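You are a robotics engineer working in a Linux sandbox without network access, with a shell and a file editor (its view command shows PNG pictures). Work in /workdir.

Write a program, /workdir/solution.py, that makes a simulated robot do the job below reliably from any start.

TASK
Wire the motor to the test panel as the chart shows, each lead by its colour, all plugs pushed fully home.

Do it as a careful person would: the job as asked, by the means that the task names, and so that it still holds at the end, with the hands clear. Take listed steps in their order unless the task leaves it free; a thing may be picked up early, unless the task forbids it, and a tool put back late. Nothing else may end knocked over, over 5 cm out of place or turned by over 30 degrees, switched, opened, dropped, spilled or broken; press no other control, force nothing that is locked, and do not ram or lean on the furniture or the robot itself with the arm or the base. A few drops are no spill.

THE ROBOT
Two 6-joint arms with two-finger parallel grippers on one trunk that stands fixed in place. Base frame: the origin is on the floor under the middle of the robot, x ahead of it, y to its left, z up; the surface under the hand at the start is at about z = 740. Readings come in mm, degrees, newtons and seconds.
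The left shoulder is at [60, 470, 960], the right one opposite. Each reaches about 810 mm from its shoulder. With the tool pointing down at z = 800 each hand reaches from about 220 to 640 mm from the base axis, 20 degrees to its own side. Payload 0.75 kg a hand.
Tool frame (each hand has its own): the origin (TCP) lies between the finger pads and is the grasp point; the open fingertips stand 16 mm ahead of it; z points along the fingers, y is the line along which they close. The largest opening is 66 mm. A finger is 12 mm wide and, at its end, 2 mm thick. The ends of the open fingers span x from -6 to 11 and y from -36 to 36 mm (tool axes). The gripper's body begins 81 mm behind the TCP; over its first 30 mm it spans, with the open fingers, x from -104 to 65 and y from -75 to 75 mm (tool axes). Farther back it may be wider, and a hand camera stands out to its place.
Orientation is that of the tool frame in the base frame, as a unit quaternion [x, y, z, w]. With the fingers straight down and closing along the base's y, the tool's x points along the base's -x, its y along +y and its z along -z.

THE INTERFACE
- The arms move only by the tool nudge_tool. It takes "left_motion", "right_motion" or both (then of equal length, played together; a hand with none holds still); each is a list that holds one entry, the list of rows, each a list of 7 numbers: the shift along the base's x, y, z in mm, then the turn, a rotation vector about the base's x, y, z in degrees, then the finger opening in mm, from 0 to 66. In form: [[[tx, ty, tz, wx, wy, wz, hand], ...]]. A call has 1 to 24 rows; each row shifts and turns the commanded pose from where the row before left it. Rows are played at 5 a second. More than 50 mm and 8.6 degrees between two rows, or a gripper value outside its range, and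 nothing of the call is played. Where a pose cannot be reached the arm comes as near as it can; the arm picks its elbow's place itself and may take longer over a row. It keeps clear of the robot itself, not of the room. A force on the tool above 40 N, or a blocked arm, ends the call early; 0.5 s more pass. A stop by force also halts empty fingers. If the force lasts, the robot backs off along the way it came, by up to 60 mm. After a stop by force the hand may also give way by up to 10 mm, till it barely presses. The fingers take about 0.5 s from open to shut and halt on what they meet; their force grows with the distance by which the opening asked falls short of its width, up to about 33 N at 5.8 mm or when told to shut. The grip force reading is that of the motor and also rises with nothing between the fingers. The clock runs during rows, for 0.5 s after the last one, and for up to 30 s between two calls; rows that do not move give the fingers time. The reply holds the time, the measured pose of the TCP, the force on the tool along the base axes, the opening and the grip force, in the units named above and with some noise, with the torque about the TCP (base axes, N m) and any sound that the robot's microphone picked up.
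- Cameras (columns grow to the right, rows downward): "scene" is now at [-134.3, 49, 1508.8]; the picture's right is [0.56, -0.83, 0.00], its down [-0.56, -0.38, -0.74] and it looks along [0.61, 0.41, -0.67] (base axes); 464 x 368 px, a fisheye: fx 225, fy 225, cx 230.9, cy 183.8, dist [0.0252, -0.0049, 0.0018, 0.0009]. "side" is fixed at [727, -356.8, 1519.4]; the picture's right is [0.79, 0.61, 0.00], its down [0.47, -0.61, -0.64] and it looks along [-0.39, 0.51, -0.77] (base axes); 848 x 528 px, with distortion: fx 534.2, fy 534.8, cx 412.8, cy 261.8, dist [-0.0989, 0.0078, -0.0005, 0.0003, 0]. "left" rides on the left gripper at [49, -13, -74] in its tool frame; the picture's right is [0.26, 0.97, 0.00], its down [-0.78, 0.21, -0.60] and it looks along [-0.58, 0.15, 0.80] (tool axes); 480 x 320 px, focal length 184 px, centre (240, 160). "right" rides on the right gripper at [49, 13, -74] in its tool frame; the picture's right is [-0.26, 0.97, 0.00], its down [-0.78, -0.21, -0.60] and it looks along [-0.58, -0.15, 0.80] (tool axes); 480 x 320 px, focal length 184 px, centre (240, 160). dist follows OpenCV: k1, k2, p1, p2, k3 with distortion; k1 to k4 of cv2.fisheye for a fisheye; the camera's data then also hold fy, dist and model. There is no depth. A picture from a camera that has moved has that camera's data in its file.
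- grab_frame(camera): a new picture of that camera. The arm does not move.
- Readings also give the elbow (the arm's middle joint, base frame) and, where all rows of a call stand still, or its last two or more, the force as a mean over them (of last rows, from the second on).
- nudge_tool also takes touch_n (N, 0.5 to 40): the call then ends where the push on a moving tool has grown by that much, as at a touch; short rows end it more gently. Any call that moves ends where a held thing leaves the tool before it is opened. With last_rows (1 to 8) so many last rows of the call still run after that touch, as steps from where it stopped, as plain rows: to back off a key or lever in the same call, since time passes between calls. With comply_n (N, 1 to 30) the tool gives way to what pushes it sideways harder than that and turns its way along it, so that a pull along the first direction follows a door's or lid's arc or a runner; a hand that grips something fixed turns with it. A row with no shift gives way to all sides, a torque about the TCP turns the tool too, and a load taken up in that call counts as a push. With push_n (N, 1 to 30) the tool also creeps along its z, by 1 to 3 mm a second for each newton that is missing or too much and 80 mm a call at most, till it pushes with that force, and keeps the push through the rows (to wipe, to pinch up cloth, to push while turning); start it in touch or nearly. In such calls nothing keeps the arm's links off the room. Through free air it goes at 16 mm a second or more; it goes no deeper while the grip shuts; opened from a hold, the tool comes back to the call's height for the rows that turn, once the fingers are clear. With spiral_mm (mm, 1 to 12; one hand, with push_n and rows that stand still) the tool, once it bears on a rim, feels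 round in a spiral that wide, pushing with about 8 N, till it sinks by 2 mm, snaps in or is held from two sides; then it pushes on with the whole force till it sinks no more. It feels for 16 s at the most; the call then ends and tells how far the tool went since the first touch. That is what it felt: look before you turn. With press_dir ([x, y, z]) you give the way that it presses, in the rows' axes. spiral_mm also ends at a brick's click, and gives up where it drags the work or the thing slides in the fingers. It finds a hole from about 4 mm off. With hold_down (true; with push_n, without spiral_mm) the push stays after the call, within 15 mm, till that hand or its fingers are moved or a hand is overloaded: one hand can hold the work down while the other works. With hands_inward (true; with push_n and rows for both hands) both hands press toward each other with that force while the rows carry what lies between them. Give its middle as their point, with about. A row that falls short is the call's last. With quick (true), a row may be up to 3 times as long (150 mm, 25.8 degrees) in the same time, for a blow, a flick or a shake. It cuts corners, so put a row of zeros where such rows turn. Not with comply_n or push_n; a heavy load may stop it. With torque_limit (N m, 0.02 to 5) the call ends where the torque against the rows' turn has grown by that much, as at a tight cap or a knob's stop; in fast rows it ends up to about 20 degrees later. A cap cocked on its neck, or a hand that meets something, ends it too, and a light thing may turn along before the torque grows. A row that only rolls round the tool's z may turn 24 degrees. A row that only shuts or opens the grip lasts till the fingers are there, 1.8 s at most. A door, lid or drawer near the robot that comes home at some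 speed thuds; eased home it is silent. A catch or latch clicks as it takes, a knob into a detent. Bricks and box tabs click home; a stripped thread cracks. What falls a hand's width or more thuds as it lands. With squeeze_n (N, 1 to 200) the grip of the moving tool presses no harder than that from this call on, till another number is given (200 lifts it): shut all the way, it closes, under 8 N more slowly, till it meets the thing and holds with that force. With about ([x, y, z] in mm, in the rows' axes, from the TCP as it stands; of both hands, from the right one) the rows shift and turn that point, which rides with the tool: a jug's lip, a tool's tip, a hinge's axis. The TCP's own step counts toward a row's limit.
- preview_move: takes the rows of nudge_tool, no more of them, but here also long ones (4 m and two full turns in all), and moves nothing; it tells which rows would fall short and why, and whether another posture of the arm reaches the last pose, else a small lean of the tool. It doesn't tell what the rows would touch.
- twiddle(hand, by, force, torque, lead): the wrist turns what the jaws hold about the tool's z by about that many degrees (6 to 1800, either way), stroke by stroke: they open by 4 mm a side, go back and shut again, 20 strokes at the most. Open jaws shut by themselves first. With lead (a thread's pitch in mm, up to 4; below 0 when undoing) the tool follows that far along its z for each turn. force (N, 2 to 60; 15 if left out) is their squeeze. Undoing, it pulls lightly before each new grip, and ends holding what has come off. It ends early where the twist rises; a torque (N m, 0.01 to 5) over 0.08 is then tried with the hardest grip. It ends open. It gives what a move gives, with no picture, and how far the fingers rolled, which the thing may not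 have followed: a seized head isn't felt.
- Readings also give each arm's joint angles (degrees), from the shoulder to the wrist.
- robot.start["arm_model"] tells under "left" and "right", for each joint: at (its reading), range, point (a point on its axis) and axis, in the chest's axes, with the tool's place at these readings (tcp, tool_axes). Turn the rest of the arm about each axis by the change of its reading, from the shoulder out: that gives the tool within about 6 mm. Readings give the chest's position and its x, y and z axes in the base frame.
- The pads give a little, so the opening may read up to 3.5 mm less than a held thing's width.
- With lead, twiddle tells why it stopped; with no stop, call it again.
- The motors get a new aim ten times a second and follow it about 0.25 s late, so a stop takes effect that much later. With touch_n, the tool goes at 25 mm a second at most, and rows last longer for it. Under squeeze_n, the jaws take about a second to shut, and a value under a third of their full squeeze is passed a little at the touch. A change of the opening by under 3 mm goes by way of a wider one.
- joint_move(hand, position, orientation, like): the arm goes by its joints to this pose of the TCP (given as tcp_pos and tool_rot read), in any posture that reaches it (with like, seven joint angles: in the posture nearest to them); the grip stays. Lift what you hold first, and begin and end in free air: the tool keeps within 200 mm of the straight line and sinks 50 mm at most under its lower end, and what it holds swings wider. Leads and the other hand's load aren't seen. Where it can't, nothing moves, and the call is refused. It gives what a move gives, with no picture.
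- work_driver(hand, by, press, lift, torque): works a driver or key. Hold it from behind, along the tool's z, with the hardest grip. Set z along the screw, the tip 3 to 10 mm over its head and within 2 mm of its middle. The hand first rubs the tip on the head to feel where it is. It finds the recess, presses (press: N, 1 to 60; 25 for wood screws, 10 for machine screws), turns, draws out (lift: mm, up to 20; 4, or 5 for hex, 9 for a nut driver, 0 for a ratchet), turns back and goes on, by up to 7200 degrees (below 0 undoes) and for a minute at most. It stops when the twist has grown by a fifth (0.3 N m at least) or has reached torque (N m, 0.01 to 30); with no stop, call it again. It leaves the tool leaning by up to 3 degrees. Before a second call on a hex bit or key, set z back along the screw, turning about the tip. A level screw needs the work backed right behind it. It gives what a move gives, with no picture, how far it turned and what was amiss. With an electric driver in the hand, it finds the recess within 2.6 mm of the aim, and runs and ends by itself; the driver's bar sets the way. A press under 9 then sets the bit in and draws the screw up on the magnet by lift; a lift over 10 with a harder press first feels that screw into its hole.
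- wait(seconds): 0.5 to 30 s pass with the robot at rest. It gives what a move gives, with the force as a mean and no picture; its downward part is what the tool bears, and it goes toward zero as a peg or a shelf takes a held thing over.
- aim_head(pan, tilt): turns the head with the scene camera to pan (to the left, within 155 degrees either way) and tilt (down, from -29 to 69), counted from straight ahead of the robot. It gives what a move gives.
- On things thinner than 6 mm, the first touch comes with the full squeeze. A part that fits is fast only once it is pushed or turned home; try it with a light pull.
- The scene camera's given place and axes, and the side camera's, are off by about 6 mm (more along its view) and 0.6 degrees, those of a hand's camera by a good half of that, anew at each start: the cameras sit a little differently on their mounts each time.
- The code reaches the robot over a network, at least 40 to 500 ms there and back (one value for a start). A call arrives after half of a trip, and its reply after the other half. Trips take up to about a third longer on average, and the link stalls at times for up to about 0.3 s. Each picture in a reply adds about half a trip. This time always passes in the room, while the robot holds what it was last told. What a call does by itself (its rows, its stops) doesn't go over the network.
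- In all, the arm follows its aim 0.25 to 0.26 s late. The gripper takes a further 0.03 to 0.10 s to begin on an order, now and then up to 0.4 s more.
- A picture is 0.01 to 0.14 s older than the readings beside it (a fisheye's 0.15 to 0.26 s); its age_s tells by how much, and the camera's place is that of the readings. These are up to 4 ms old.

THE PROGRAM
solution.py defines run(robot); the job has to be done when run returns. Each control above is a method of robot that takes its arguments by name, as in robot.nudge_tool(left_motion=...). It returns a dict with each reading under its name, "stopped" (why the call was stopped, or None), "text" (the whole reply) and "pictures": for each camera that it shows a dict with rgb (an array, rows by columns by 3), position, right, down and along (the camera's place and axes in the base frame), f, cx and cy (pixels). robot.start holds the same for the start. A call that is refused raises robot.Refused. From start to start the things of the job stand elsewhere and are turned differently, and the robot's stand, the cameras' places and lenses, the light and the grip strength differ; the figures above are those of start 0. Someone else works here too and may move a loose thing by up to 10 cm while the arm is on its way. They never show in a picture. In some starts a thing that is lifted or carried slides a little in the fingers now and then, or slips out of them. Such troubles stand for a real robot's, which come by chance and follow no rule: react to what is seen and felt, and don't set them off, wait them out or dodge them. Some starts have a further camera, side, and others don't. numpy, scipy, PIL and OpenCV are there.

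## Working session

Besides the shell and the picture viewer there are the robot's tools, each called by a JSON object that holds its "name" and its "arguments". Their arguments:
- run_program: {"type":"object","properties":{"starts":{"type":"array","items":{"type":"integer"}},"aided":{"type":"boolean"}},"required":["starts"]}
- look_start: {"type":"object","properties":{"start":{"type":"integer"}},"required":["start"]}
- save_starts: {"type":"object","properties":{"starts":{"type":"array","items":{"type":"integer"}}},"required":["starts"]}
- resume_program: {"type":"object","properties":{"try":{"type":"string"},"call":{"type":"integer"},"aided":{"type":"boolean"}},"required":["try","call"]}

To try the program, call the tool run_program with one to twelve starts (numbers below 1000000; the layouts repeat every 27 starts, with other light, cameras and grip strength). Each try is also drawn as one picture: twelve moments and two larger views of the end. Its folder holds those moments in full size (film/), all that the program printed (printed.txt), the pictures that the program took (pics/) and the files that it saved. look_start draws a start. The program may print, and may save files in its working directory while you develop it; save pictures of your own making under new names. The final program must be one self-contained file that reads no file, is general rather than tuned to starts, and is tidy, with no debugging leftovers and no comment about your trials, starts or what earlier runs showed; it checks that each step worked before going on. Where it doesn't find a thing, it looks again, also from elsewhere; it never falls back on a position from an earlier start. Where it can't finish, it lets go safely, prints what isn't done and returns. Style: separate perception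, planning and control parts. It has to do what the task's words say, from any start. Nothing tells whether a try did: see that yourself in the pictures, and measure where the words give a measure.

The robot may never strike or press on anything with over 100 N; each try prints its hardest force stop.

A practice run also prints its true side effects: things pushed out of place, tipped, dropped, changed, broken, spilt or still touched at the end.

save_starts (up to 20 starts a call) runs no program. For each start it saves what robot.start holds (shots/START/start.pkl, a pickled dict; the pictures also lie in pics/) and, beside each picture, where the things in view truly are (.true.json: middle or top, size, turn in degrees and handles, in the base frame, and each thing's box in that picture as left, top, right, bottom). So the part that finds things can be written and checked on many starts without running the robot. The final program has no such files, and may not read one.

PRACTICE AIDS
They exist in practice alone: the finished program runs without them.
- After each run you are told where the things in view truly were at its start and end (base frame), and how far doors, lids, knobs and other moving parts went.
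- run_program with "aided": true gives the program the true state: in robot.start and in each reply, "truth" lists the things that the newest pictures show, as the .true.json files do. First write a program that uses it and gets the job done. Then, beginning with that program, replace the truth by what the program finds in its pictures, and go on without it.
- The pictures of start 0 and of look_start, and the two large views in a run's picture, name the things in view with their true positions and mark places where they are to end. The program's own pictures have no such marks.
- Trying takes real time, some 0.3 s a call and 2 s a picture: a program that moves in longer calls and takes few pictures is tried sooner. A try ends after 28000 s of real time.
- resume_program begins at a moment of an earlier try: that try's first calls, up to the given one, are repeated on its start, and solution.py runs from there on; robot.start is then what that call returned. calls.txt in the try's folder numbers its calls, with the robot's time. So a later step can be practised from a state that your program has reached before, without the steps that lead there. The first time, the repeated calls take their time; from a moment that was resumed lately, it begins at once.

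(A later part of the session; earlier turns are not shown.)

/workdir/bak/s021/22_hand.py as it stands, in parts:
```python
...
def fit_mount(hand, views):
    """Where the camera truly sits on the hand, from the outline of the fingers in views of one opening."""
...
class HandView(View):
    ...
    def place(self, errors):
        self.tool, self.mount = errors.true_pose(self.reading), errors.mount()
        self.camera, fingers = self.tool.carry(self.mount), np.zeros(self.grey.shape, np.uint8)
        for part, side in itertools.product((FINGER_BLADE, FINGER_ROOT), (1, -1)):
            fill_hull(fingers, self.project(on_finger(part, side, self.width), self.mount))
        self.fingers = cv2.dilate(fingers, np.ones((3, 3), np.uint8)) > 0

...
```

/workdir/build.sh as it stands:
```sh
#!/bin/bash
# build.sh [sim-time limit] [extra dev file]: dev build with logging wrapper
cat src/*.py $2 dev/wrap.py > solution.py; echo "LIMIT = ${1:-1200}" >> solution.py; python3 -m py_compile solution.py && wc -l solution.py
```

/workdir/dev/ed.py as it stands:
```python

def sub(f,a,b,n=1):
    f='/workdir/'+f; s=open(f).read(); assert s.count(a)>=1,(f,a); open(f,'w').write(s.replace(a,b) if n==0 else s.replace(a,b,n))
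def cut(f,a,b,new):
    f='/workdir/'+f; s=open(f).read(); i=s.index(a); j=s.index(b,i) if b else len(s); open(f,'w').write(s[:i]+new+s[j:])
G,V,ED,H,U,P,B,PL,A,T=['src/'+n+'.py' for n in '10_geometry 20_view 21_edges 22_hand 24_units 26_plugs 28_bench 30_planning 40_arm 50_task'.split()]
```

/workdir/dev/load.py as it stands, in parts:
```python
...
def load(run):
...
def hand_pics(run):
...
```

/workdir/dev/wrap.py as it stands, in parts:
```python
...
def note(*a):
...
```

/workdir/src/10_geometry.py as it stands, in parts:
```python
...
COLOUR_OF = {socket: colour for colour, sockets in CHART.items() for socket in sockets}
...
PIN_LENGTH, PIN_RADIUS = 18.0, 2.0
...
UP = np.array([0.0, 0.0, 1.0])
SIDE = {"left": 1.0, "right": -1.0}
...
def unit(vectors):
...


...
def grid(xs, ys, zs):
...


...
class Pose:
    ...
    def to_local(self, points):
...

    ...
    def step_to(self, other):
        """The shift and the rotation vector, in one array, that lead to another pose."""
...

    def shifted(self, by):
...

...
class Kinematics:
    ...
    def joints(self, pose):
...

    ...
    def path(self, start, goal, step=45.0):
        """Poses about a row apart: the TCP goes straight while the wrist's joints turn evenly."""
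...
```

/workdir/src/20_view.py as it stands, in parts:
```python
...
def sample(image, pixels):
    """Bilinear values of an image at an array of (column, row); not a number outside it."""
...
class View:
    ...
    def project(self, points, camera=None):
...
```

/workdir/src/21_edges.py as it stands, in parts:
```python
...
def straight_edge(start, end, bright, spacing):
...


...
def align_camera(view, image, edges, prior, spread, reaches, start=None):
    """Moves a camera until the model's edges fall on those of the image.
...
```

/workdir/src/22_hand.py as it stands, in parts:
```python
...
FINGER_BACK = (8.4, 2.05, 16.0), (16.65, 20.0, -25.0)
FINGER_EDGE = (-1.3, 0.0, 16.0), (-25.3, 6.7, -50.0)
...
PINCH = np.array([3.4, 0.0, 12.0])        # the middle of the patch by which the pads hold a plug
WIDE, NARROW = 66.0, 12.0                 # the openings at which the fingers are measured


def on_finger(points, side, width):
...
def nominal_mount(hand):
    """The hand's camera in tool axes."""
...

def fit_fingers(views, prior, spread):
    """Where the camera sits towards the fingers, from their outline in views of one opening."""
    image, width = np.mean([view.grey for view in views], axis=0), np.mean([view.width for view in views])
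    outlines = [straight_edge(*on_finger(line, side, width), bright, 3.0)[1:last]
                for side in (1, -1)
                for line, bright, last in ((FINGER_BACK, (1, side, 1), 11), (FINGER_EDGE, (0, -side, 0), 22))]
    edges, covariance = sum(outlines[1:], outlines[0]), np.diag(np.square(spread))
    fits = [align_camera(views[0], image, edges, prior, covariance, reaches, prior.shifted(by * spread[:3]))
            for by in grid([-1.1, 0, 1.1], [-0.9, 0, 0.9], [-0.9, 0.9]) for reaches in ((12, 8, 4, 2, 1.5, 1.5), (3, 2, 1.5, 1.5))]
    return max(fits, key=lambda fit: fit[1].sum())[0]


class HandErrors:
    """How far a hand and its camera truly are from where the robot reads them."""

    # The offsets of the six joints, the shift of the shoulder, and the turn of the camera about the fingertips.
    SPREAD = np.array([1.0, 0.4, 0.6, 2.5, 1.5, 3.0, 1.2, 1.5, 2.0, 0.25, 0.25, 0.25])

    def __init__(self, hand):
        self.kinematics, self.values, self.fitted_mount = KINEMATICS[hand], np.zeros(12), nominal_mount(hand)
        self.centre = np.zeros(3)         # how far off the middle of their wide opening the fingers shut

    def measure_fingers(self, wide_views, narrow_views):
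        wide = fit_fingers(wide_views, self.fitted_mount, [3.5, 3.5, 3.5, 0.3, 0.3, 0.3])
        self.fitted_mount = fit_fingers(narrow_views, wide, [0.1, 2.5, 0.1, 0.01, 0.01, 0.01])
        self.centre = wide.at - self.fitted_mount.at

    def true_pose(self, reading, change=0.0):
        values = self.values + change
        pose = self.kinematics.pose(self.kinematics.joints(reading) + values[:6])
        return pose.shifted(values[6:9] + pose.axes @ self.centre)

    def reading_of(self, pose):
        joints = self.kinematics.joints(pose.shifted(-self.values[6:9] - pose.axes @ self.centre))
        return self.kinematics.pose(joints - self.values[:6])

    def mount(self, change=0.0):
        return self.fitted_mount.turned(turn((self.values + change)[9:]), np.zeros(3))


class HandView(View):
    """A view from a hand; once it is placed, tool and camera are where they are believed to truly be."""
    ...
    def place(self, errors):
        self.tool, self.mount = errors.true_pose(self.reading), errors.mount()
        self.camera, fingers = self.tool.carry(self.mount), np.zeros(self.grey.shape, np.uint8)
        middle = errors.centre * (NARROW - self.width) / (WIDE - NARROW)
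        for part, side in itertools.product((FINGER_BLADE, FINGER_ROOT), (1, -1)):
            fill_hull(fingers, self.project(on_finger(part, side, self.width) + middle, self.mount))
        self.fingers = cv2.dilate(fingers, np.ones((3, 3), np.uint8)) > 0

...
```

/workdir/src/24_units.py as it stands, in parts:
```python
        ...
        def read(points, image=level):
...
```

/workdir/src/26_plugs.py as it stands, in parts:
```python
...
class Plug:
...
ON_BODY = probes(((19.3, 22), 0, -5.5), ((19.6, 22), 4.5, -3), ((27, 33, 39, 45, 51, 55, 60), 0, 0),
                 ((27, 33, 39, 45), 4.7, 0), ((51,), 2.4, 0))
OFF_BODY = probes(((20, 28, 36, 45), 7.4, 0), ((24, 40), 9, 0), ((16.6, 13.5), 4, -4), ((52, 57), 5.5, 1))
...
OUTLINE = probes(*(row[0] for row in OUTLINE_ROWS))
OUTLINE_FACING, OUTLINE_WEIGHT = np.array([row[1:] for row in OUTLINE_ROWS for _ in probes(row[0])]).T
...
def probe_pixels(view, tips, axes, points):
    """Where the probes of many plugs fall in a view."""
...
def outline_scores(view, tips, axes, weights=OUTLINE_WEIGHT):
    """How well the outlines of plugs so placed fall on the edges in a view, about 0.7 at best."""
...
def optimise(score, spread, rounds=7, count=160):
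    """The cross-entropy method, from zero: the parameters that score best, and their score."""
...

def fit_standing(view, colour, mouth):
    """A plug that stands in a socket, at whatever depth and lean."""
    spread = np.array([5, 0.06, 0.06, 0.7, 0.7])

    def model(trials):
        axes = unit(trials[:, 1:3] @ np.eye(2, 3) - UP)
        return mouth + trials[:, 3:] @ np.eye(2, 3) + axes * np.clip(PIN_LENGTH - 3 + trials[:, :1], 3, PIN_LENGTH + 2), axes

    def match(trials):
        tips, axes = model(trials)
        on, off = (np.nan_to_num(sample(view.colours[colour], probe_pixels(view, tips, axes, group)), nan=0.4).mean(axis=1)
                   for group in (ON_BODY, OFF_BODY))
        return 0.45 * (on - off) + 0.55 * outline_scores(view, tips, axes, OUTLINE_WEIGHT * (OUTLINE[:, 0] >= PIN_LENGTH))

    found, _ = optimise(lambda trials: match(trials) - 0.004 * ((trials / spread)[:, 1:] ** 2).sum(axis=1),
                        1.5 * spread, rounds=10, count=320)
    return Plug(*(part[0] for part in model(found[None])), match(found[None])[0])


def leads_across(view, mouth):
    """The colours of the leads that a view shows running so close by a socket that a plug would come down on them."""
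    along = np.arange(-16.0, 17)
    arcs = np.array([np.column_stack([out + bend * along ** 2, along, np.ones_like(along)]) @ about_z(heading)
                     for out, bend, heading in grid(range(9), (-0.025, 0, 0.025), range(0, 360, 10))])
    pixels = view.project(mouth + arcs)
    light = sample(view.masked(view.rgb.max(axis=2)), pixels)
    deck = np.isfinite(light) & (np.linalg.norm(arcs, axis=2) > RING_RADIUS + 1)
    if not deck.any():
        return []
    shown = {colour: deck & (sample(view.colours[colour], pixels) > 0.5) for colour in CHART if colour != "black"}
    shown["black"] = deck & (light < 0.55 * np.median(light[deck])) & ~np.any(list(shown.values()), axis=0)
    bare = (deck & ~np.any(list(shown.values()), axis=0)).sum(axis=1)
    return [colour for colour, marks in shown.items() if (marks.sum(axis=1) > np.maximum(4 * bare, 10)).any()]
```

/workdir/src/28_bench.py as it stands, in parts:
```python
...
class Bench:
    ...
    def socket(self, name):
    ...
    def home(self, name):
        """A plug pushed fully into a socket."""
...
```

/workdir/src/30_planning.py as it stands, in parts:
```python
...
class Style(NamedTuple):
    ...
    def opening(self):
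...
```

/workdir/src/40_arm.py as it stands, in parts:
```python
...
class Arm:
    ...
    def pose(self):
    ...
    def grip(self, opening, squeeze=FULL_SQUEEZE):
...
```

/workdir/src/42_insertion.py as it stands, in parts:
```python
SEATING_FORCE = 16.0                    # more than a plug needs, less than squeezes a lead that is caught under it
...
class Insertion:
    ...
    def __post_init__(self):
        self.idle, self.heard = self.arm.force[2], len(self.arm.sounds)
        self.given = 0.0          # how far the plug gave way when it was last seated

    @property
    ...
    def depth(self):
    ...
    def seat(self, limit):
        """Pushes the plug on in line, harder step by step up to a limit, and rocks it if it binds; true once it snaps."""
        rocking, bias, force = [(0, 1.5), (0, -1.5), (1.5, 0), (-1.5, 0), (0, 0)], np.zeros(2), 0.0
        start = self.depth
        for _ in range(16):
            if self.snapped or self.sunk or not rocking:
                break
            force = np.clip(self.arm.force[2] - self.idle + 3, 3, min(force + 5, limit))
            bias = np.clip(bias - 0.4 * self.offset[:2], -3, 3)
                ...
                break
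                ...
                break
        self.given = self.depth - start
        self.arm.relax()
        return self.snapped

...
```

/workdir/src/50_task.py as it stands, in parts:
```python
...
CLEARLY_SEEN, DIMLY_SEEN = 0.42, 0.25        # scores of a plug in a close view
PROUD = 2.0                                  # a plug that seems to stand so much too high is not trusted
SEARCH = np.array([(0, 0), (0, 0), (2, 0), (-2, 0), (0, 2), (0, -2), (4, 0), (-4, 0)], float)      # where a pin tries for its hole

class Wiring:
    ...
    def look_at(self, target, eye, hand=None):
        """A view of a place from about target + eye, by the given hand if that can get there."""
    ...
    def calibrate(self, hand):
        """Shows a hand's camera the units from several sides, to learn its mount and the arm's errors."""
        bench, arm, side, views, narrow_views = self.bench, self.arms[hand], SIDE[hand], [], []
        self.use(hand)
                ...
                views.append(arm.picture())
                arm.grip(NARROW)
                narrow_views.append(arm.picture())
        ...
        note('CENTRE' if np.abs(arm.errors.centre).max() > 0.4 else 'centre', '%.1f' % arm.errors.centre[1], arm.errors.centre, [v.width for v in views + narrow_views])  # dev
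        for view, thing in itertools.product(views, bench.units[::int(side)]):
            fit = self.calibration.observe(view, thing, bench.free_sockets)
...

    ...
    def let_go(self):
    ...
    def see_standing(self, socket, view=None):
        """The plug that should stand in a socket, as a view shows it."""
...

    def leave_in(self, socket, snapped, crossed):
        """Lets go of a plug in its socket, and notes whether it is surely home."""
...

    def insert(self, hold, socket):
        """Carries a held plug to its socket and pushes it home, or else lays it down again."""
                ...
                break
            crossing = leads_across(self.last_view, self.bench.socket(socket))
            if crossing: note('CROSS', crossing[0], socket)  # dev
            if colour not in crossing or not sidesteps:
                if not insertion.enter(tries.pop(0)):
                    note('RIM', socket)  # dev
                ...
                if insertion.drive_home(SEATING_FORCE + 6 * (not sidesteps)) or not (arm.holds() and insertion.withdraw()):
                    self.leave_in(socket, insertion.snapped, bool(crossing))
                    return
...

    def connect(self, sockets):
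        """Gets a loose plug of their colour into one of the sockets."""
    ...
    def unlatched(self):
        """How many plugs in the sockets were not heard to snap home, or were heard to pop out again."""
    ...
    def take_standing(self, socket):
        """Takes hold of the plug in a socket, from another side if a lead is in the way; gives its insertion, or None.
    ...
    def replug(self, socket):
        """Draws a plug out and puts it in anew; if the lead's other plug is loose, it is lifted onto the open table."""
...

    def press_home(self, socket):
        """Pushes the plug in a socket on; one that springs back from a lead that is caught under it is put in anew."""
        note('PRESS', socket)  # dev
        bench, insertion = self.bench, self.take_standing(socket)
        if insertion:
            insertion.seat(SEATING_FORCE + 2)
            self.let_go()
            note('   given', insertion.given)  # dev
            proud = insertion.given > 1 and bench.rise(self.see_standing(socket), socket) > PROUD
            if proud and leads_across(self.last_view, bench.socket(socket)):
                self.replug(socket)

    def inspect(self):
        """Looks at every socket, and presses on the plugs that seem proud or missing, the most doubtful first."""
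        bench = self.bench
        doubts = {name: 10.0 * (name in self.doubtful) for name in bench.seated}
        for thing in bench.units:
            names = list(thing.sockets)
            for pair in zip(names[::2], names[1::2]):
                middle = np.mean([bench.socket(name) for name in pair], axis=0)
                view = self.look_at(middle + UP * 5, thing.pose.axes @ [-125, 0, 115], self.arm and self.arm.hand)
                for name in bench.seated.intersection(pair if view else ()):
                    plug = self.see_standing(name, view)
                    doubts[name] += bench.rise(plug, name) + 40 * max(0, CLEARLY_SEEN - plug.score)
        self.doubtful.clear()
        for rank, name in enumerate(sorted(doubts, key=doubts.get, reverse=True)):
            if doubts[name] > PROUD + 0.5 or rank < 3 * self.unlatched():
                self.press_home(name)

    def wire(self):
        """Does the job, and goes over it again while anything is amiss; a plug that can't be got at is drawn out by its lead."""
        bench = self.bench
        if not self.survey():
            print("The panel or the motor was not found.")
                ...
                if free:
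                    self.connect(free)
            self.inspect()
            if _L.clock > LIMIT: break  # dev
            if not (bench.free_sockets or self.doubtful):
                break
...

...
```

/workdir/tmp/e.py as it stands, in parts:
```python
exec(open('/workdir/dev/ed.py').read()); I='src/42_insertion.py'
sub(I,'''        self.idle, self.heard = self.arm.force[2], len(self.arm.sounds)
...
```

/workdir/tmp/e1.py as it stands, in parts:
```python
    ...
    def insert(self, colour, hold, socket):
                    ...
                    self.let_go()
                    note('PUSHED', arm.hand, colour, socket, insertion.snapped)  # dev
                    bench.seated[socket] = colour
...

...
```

View /workdir/tmp/a.png

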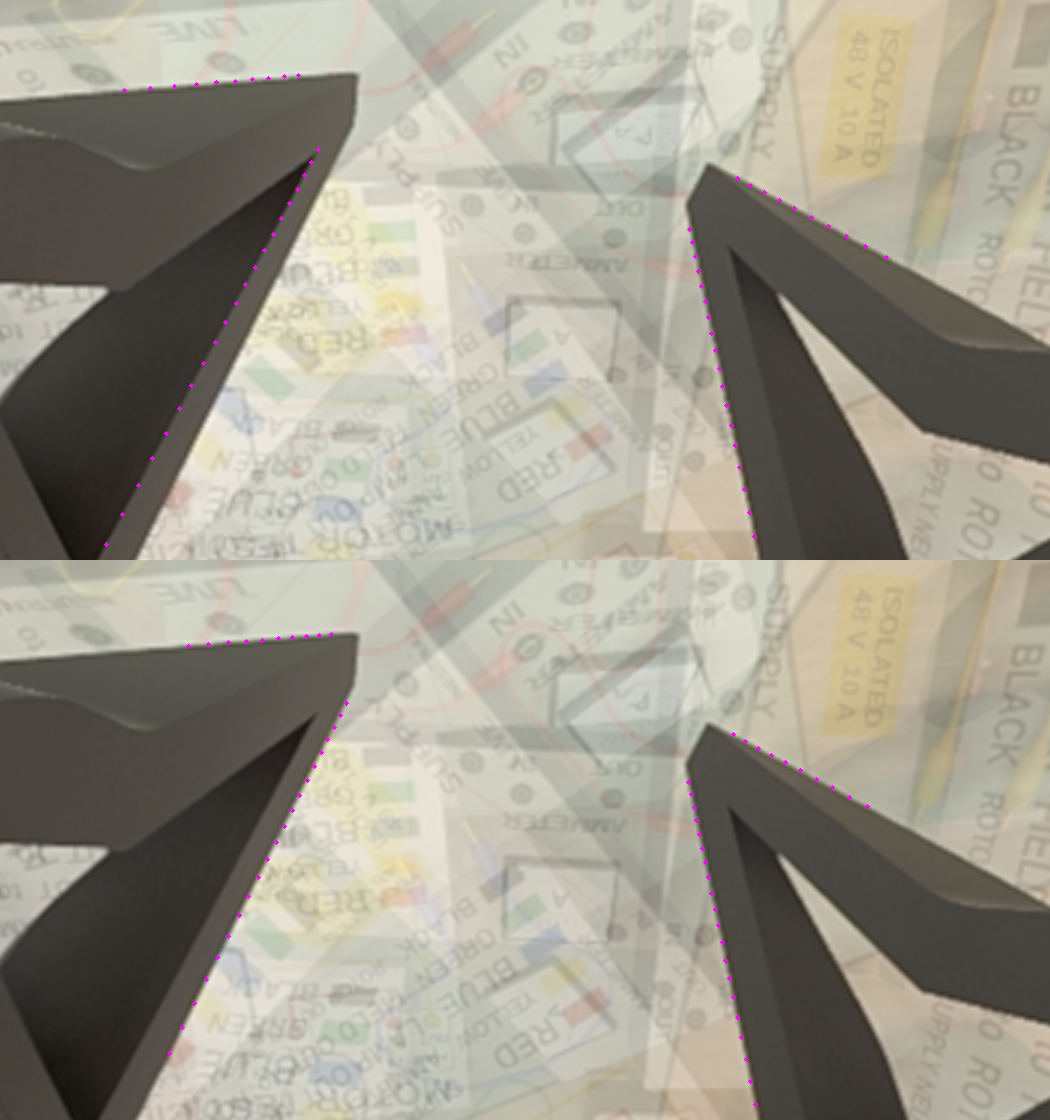

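```bash
cd /workdir && python3 - <<'E'
exec(open('dev/ed.py').read())
I='src/42_insertion.py'
sub(H,'''WIDE, NARROW = 66.0, 12.0                 # the openings at which the fingers are measured
''','''WIDE = 66.0                               # the largest opening
''')
cut(H,'def fit_fingers','class HandErrors','''def fit_mount(views):
    """Where a hand's camera sits in tool axes, from the outline of the fingers in views of one opening."""
    image, width = np.mean([view.grey for view in views], axis=0), np.mean([view.width for view in views])
    image = np.maximum(image, np.percentile(image, 22).astype(np.float32))       # hides the edges of the fingers' dark hollows
    outlines = [straight_edge(*on_finger(line, side, width), bright, 3.0)[1:last]
                for side in (1, -1)
                for line, bright, last in ((FINGER_BACK, (1, side, 1), 11), (FINGER_EDGE, (0, -side, 0), 22))]
    edges, prior, spread = sum(outlines[1:], outlines[0]), nominal_mount(views[0].hand), np.diag(np.repeat([3.5, 0.3], 3) ** 2)
    fits = [align_camera(views[0], image, edges, prior, spread, reaches, prior.shifted(by))
            for by in grid([-4, 0, 4], [-3, 0, 3], [-3, 3]) for reaches in ((12, 8, 4, 2, 1.5, 1.5), (3, 2, 1.5, 1.5))]

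    def light_outside(fit):
        return fit[1] @ np.nan_to_num(sample(image, views[0].project(edges.points + 0.7 * edges.bright, fit[0])))
    return max(fits, key=light_outside)[0]


''')
cut(H,'        self.centre = np.zeros(3)','    def mount(self','''
    def true_pose(self, reading, change=0.0):
        values = self.values + change
        return self.kinematics.pose(self.kinematics.joints(reading) + values[:6]).shifted(values[6:9])

    def reading_of(self, pose):
        return self.kinematics.pose(self.kinematics.joints(pose.shifted(-self.values[6:9])) - self.values[:6])

''')
sub(H,'''        middle = errors.centre * (NARROW - self.width) / (WIDE - NARROW)
''','')
sub(H,'self.width) + middle, self.mount','self.width), self.mount')
sub(T,'bench, arm, side, views, narrow_views = self.bench, self.arms[hand], SIDE[hand], [], []','bench, arm, side, views = self.bench, self.arms[hand], SIDE[hand], []')
cut(T,'                arm.grip(NARROW)','        for view, thing in itertools','''        arm.errors.fitted_mount = fit_mount(views)
        note('mount', nominal_mount(hand).step_to(arm.errors.fitted_mount))  # dev
''')
cut(P,'def fit_standing','def leads_across','''def fit_standing(view, colour, mouth):
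    """A plug that stands in a socket, at whatever depth.

    Its height is taken from its upper part, since the socket's ring or a lead may pass for its lower edge.
    """
    spread, aside = np.array([4, 0.04, 0.7]), unit(np.cross(UP, mouth - view.camera.at))

    def model(trials):
        axes = unit(trials[:, 1:2] * aside - UP)
        return mouth + trials[:, 2:] * aside + axes * np.clip(PIN_LENGTH - 2 + trials[:, :1], 3, PIN_LENGTH + 4), axes

    def match(trials):
        tips, axes = model(trials)
        on, off = (np.nan_to_num(sample(view.colours[colour], probe_pixels(view, tips, axes, group)), nan=0.4).mean(axis=1)
                   for group in (ON_BODY, OFF_BODY))
        return 0.45 * (on - off) + 0.55 * outline_scores(view, tips, axes, OUTLINE_WEIGHT * (OUTLINE[:, 0] > PIN_LENGTH + 2))

    found, _ = optimise(lambda trials: match(trials) - 0.004 * ((trials / spread)[:, 1:] ** 2).sum(axis=1),
                        1.5 * spread, rounds=8, count=240)
    return Plug(*(part[0] for part in model(found[None])), match(found[None])[0])


''')
sub(I,'''        self.given = 0.0          # how far the plug gave way when it was last seated
''','')
sub(I,'''        start = self.depth
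''','')
sub(I,'''        self.given = self.depth - start
''','')
sub(T,'''PROUD = 2.0                                  # a plug that seems to stand so much too high is not trusted
''','''PROUD, UNLATCHED = 1.5, 5.0                  # a plug that stands so much too high is not home, or not even latched
''')
cut(T,'    def leave_in','    def insert','''    def leave_in(self, socket, snapped):
        """Lets go of a plug in its socket, and notes whether it is surely home."""
        self.let_go()
        note('PUSHED', self.arm.hand, COLOUR_OF[socket], socket, snapped)  # dev
        self.bench.seated.add(socket)
        plug = self.see_standing(socket)
        if not snapped and plug.score < DIMLY_SEEN:
            self.bench.seated.remove(socket)
        elif not snapped or self.bench.rise(plug, socket) > PROUD:
            self.doubtful.add(socket)

''')
sub(T,'''            crossing = leads_across(self.last_view, self.bench.socket(socket))
            if crossing: note('CROSS', crossing[0], socket)  # dev
            if colour not in crossing or not sidesteps:
''','''            for crossing in leads_across(self.last_view, self.bench.socket(socket)): note('CROSS', crossing, socket)  # dev
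            if not sidesteps or colour not in leads_across(self.last_view, self.bench.socket(socket)):
''')
sub(T,'insertion.snapped, bool(crossing))','insertion.snapped)')
cut(T,'    def press_home','    def wire','''    def press_home(self, socket):
        """Pushes the plug in a socket on; one that springs back from a lead that is caught under it is put in anew."""
        note('PRESS', socket)  # dev
        bench, insertion = self.bench, self.take_standing(socket)
        self.doubtful.discard(socket)
        if insertion:
            insertion.seat(SEATING_FORCE + 2)
            self.let_go()
            rise = bench.rise(self.see_standing(socket), socket)
            credible = rise < UNLATCHED or self.unlatched() > 0
            if rise > PROUD and credible and leads_across(self.last_view, bench.socket(socket)):
                self.replug(socket)
        elif socket in bench.seated:
            self.doubtful.add(socket)

    def inspect(self):
        """Looks at every socket, and presses on the plugs that seem proud or missing, the most doubtful first."""
        bench = self.bench
        doubts = {name: (UNLATCHED - PROUD) * (name in self.doubtful) for name in bench.seated}
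        for thing in bench.units:
            names = list(thing.sockets)
            for pair in zip(names[::2], names[1::2]):
                middle = np.mean([bench.socket(name) for name in pair], axis=0)
                view = self.look_at(middle + UP * 5, thing.pose.axes @ [-125, 0, 115], self.arm and self.arm.hand)
                for name in bench.seated.intersection(pair if view else ()):
                    plug = self.see_standing(name, view)
                    doubts[name] += bench.rise(plug, name) + 60 * max(0, CLEARLY_SEEN - plug.score)
        self.doubtful.clear()
        for rank, name in enumerate(sorted(doubts, key=doubts.get, reverse=True)):
            if doubts[name] > UNLATCHED - 0.5 or rank < 3 * self.unlatched():
                self.press_home(name)

''')
sub(T,'''                    self.connect(free)
''','''                    self.connect(free)
                for name in self.doubtful.intersection(free):
                    self.press_home(name)
''')
E
grep -n "NARROW\|\.centre\b" src/*.py | grep -v 20_view; cat > dev/t71.py <<'E'
exec(open('/workdir/dev/load.py').read())
import os
k=int(sys.argv[1])
for d in sorted(glob.glob('/workdir/runs/01[4-9]_*')+glob.glob('/workdir/runs/02*'))[k::2]:
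    run=os.path.basename(d); HP=hand_pics(run); f=open(d+'/state.pkl','rb'); M={}
    while len(M)<2: s=pickle.load(f); M.setdefault(s['hand'],Pose(*s['mount']))
    for h in SIDE:
        V=[HandView(p['pic'],h,p['w']) for p in HP if p['h']==h and p['w']>60][:5]; m=fit_mount(V)
        tip=lambda m:m.to_local(np.array([3.,0,12]))
        im=np.mean([v.grey for v in V],0)
        print(run,h,'%.2f'%np.linalg.norm(tip(m)-tip(M[h])),tip(m)-tip(M[h]),nominal_mount(h).step_to(m),np.percentile(im,[22,28,40]).round(),flush=True)
E
export OMP_NUM_THREADS=1; (python3 dev/t71.py 0 > tmp/m0 & python3 dev/t71.py 1 > tmp/m1; wait); cat tmp/m0 tmp/m1 | sort -k3 -n -r | head -8; cat tmp/m0 tmp/m1 | wc -l
```

```text
021_start2724 left 7.74 [ 2.44 -1.88  7.1 ] [ 0.33 -2.59 -3.44 -0.24 -0.15 -0.3 ] [ 34.  46. 130.]
022_start8109 left 0.17 [-0.06 -0.14 -0.06] [-4.25 -2.98  3.55  0.16  0.05 -0.07] [ 27.  64. 104.]
017_start5407 right 0.17 [ 0.02  0.03 -0.17] [-0.42  4.3  -1.83 -0.05  0.14  0.01] [ 29.  38. 105.]
016_start1017 left 0.17 [ 0.02  0.03 -0.17] [ 4.92 -3.87 -6.   -0.4   0.01  0.08] [ 44.  55. 137.]
015_start10 left 0.17 [-0.    0.02 -0.17] [ 1.08 -0.73 -2.18  0.05  0.06 -0.1 ] [25. 34. 97.]
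022_start8117 right 0.16 [ 0.09 -0.12 -0.02] [ 2.53  3.71 -0.35  0.07  0.14 -0.06] [ 35.  50. 121.]
022_start8110 left 0.14 [-0.07 -0.12 -0.02] [ 1.67 -1.9  -1.84 -0.15 -0.13 -0.38] [ 28.  39. 108.]
022_start8113 right 0.13 [ 0.02 -0.07  0.11] [ 2.37  1.16 -4.5  -0.23 -0.04  0.2 ] [ 30.  38. 107.]
144
```

```bash
cd /workdir && ./build.sh 1500 && timeout 550 python3 dev/smoke.py 012_start1 150 2>&1 | tail -5; python3 -m pyflakes solution.py | head
```

```text
2138 solution.py
Not done: no yellow plug is in AMMETER OUT; no black plug is in SUPPLY NEUTRAL; no yellow plug is in LAMP IN; no blue plug is in LAMP OUT; no black plug is in ROTOR OUT; no green plug is in ROTOR IN; no green plug is in FIELD OUT; no blue plug is in FIELD IN.
FAILED green@132 PRESS AMMET@144 REGRIP @151 wall 45 cpu 44
python3.13: No module named pyflakes
```

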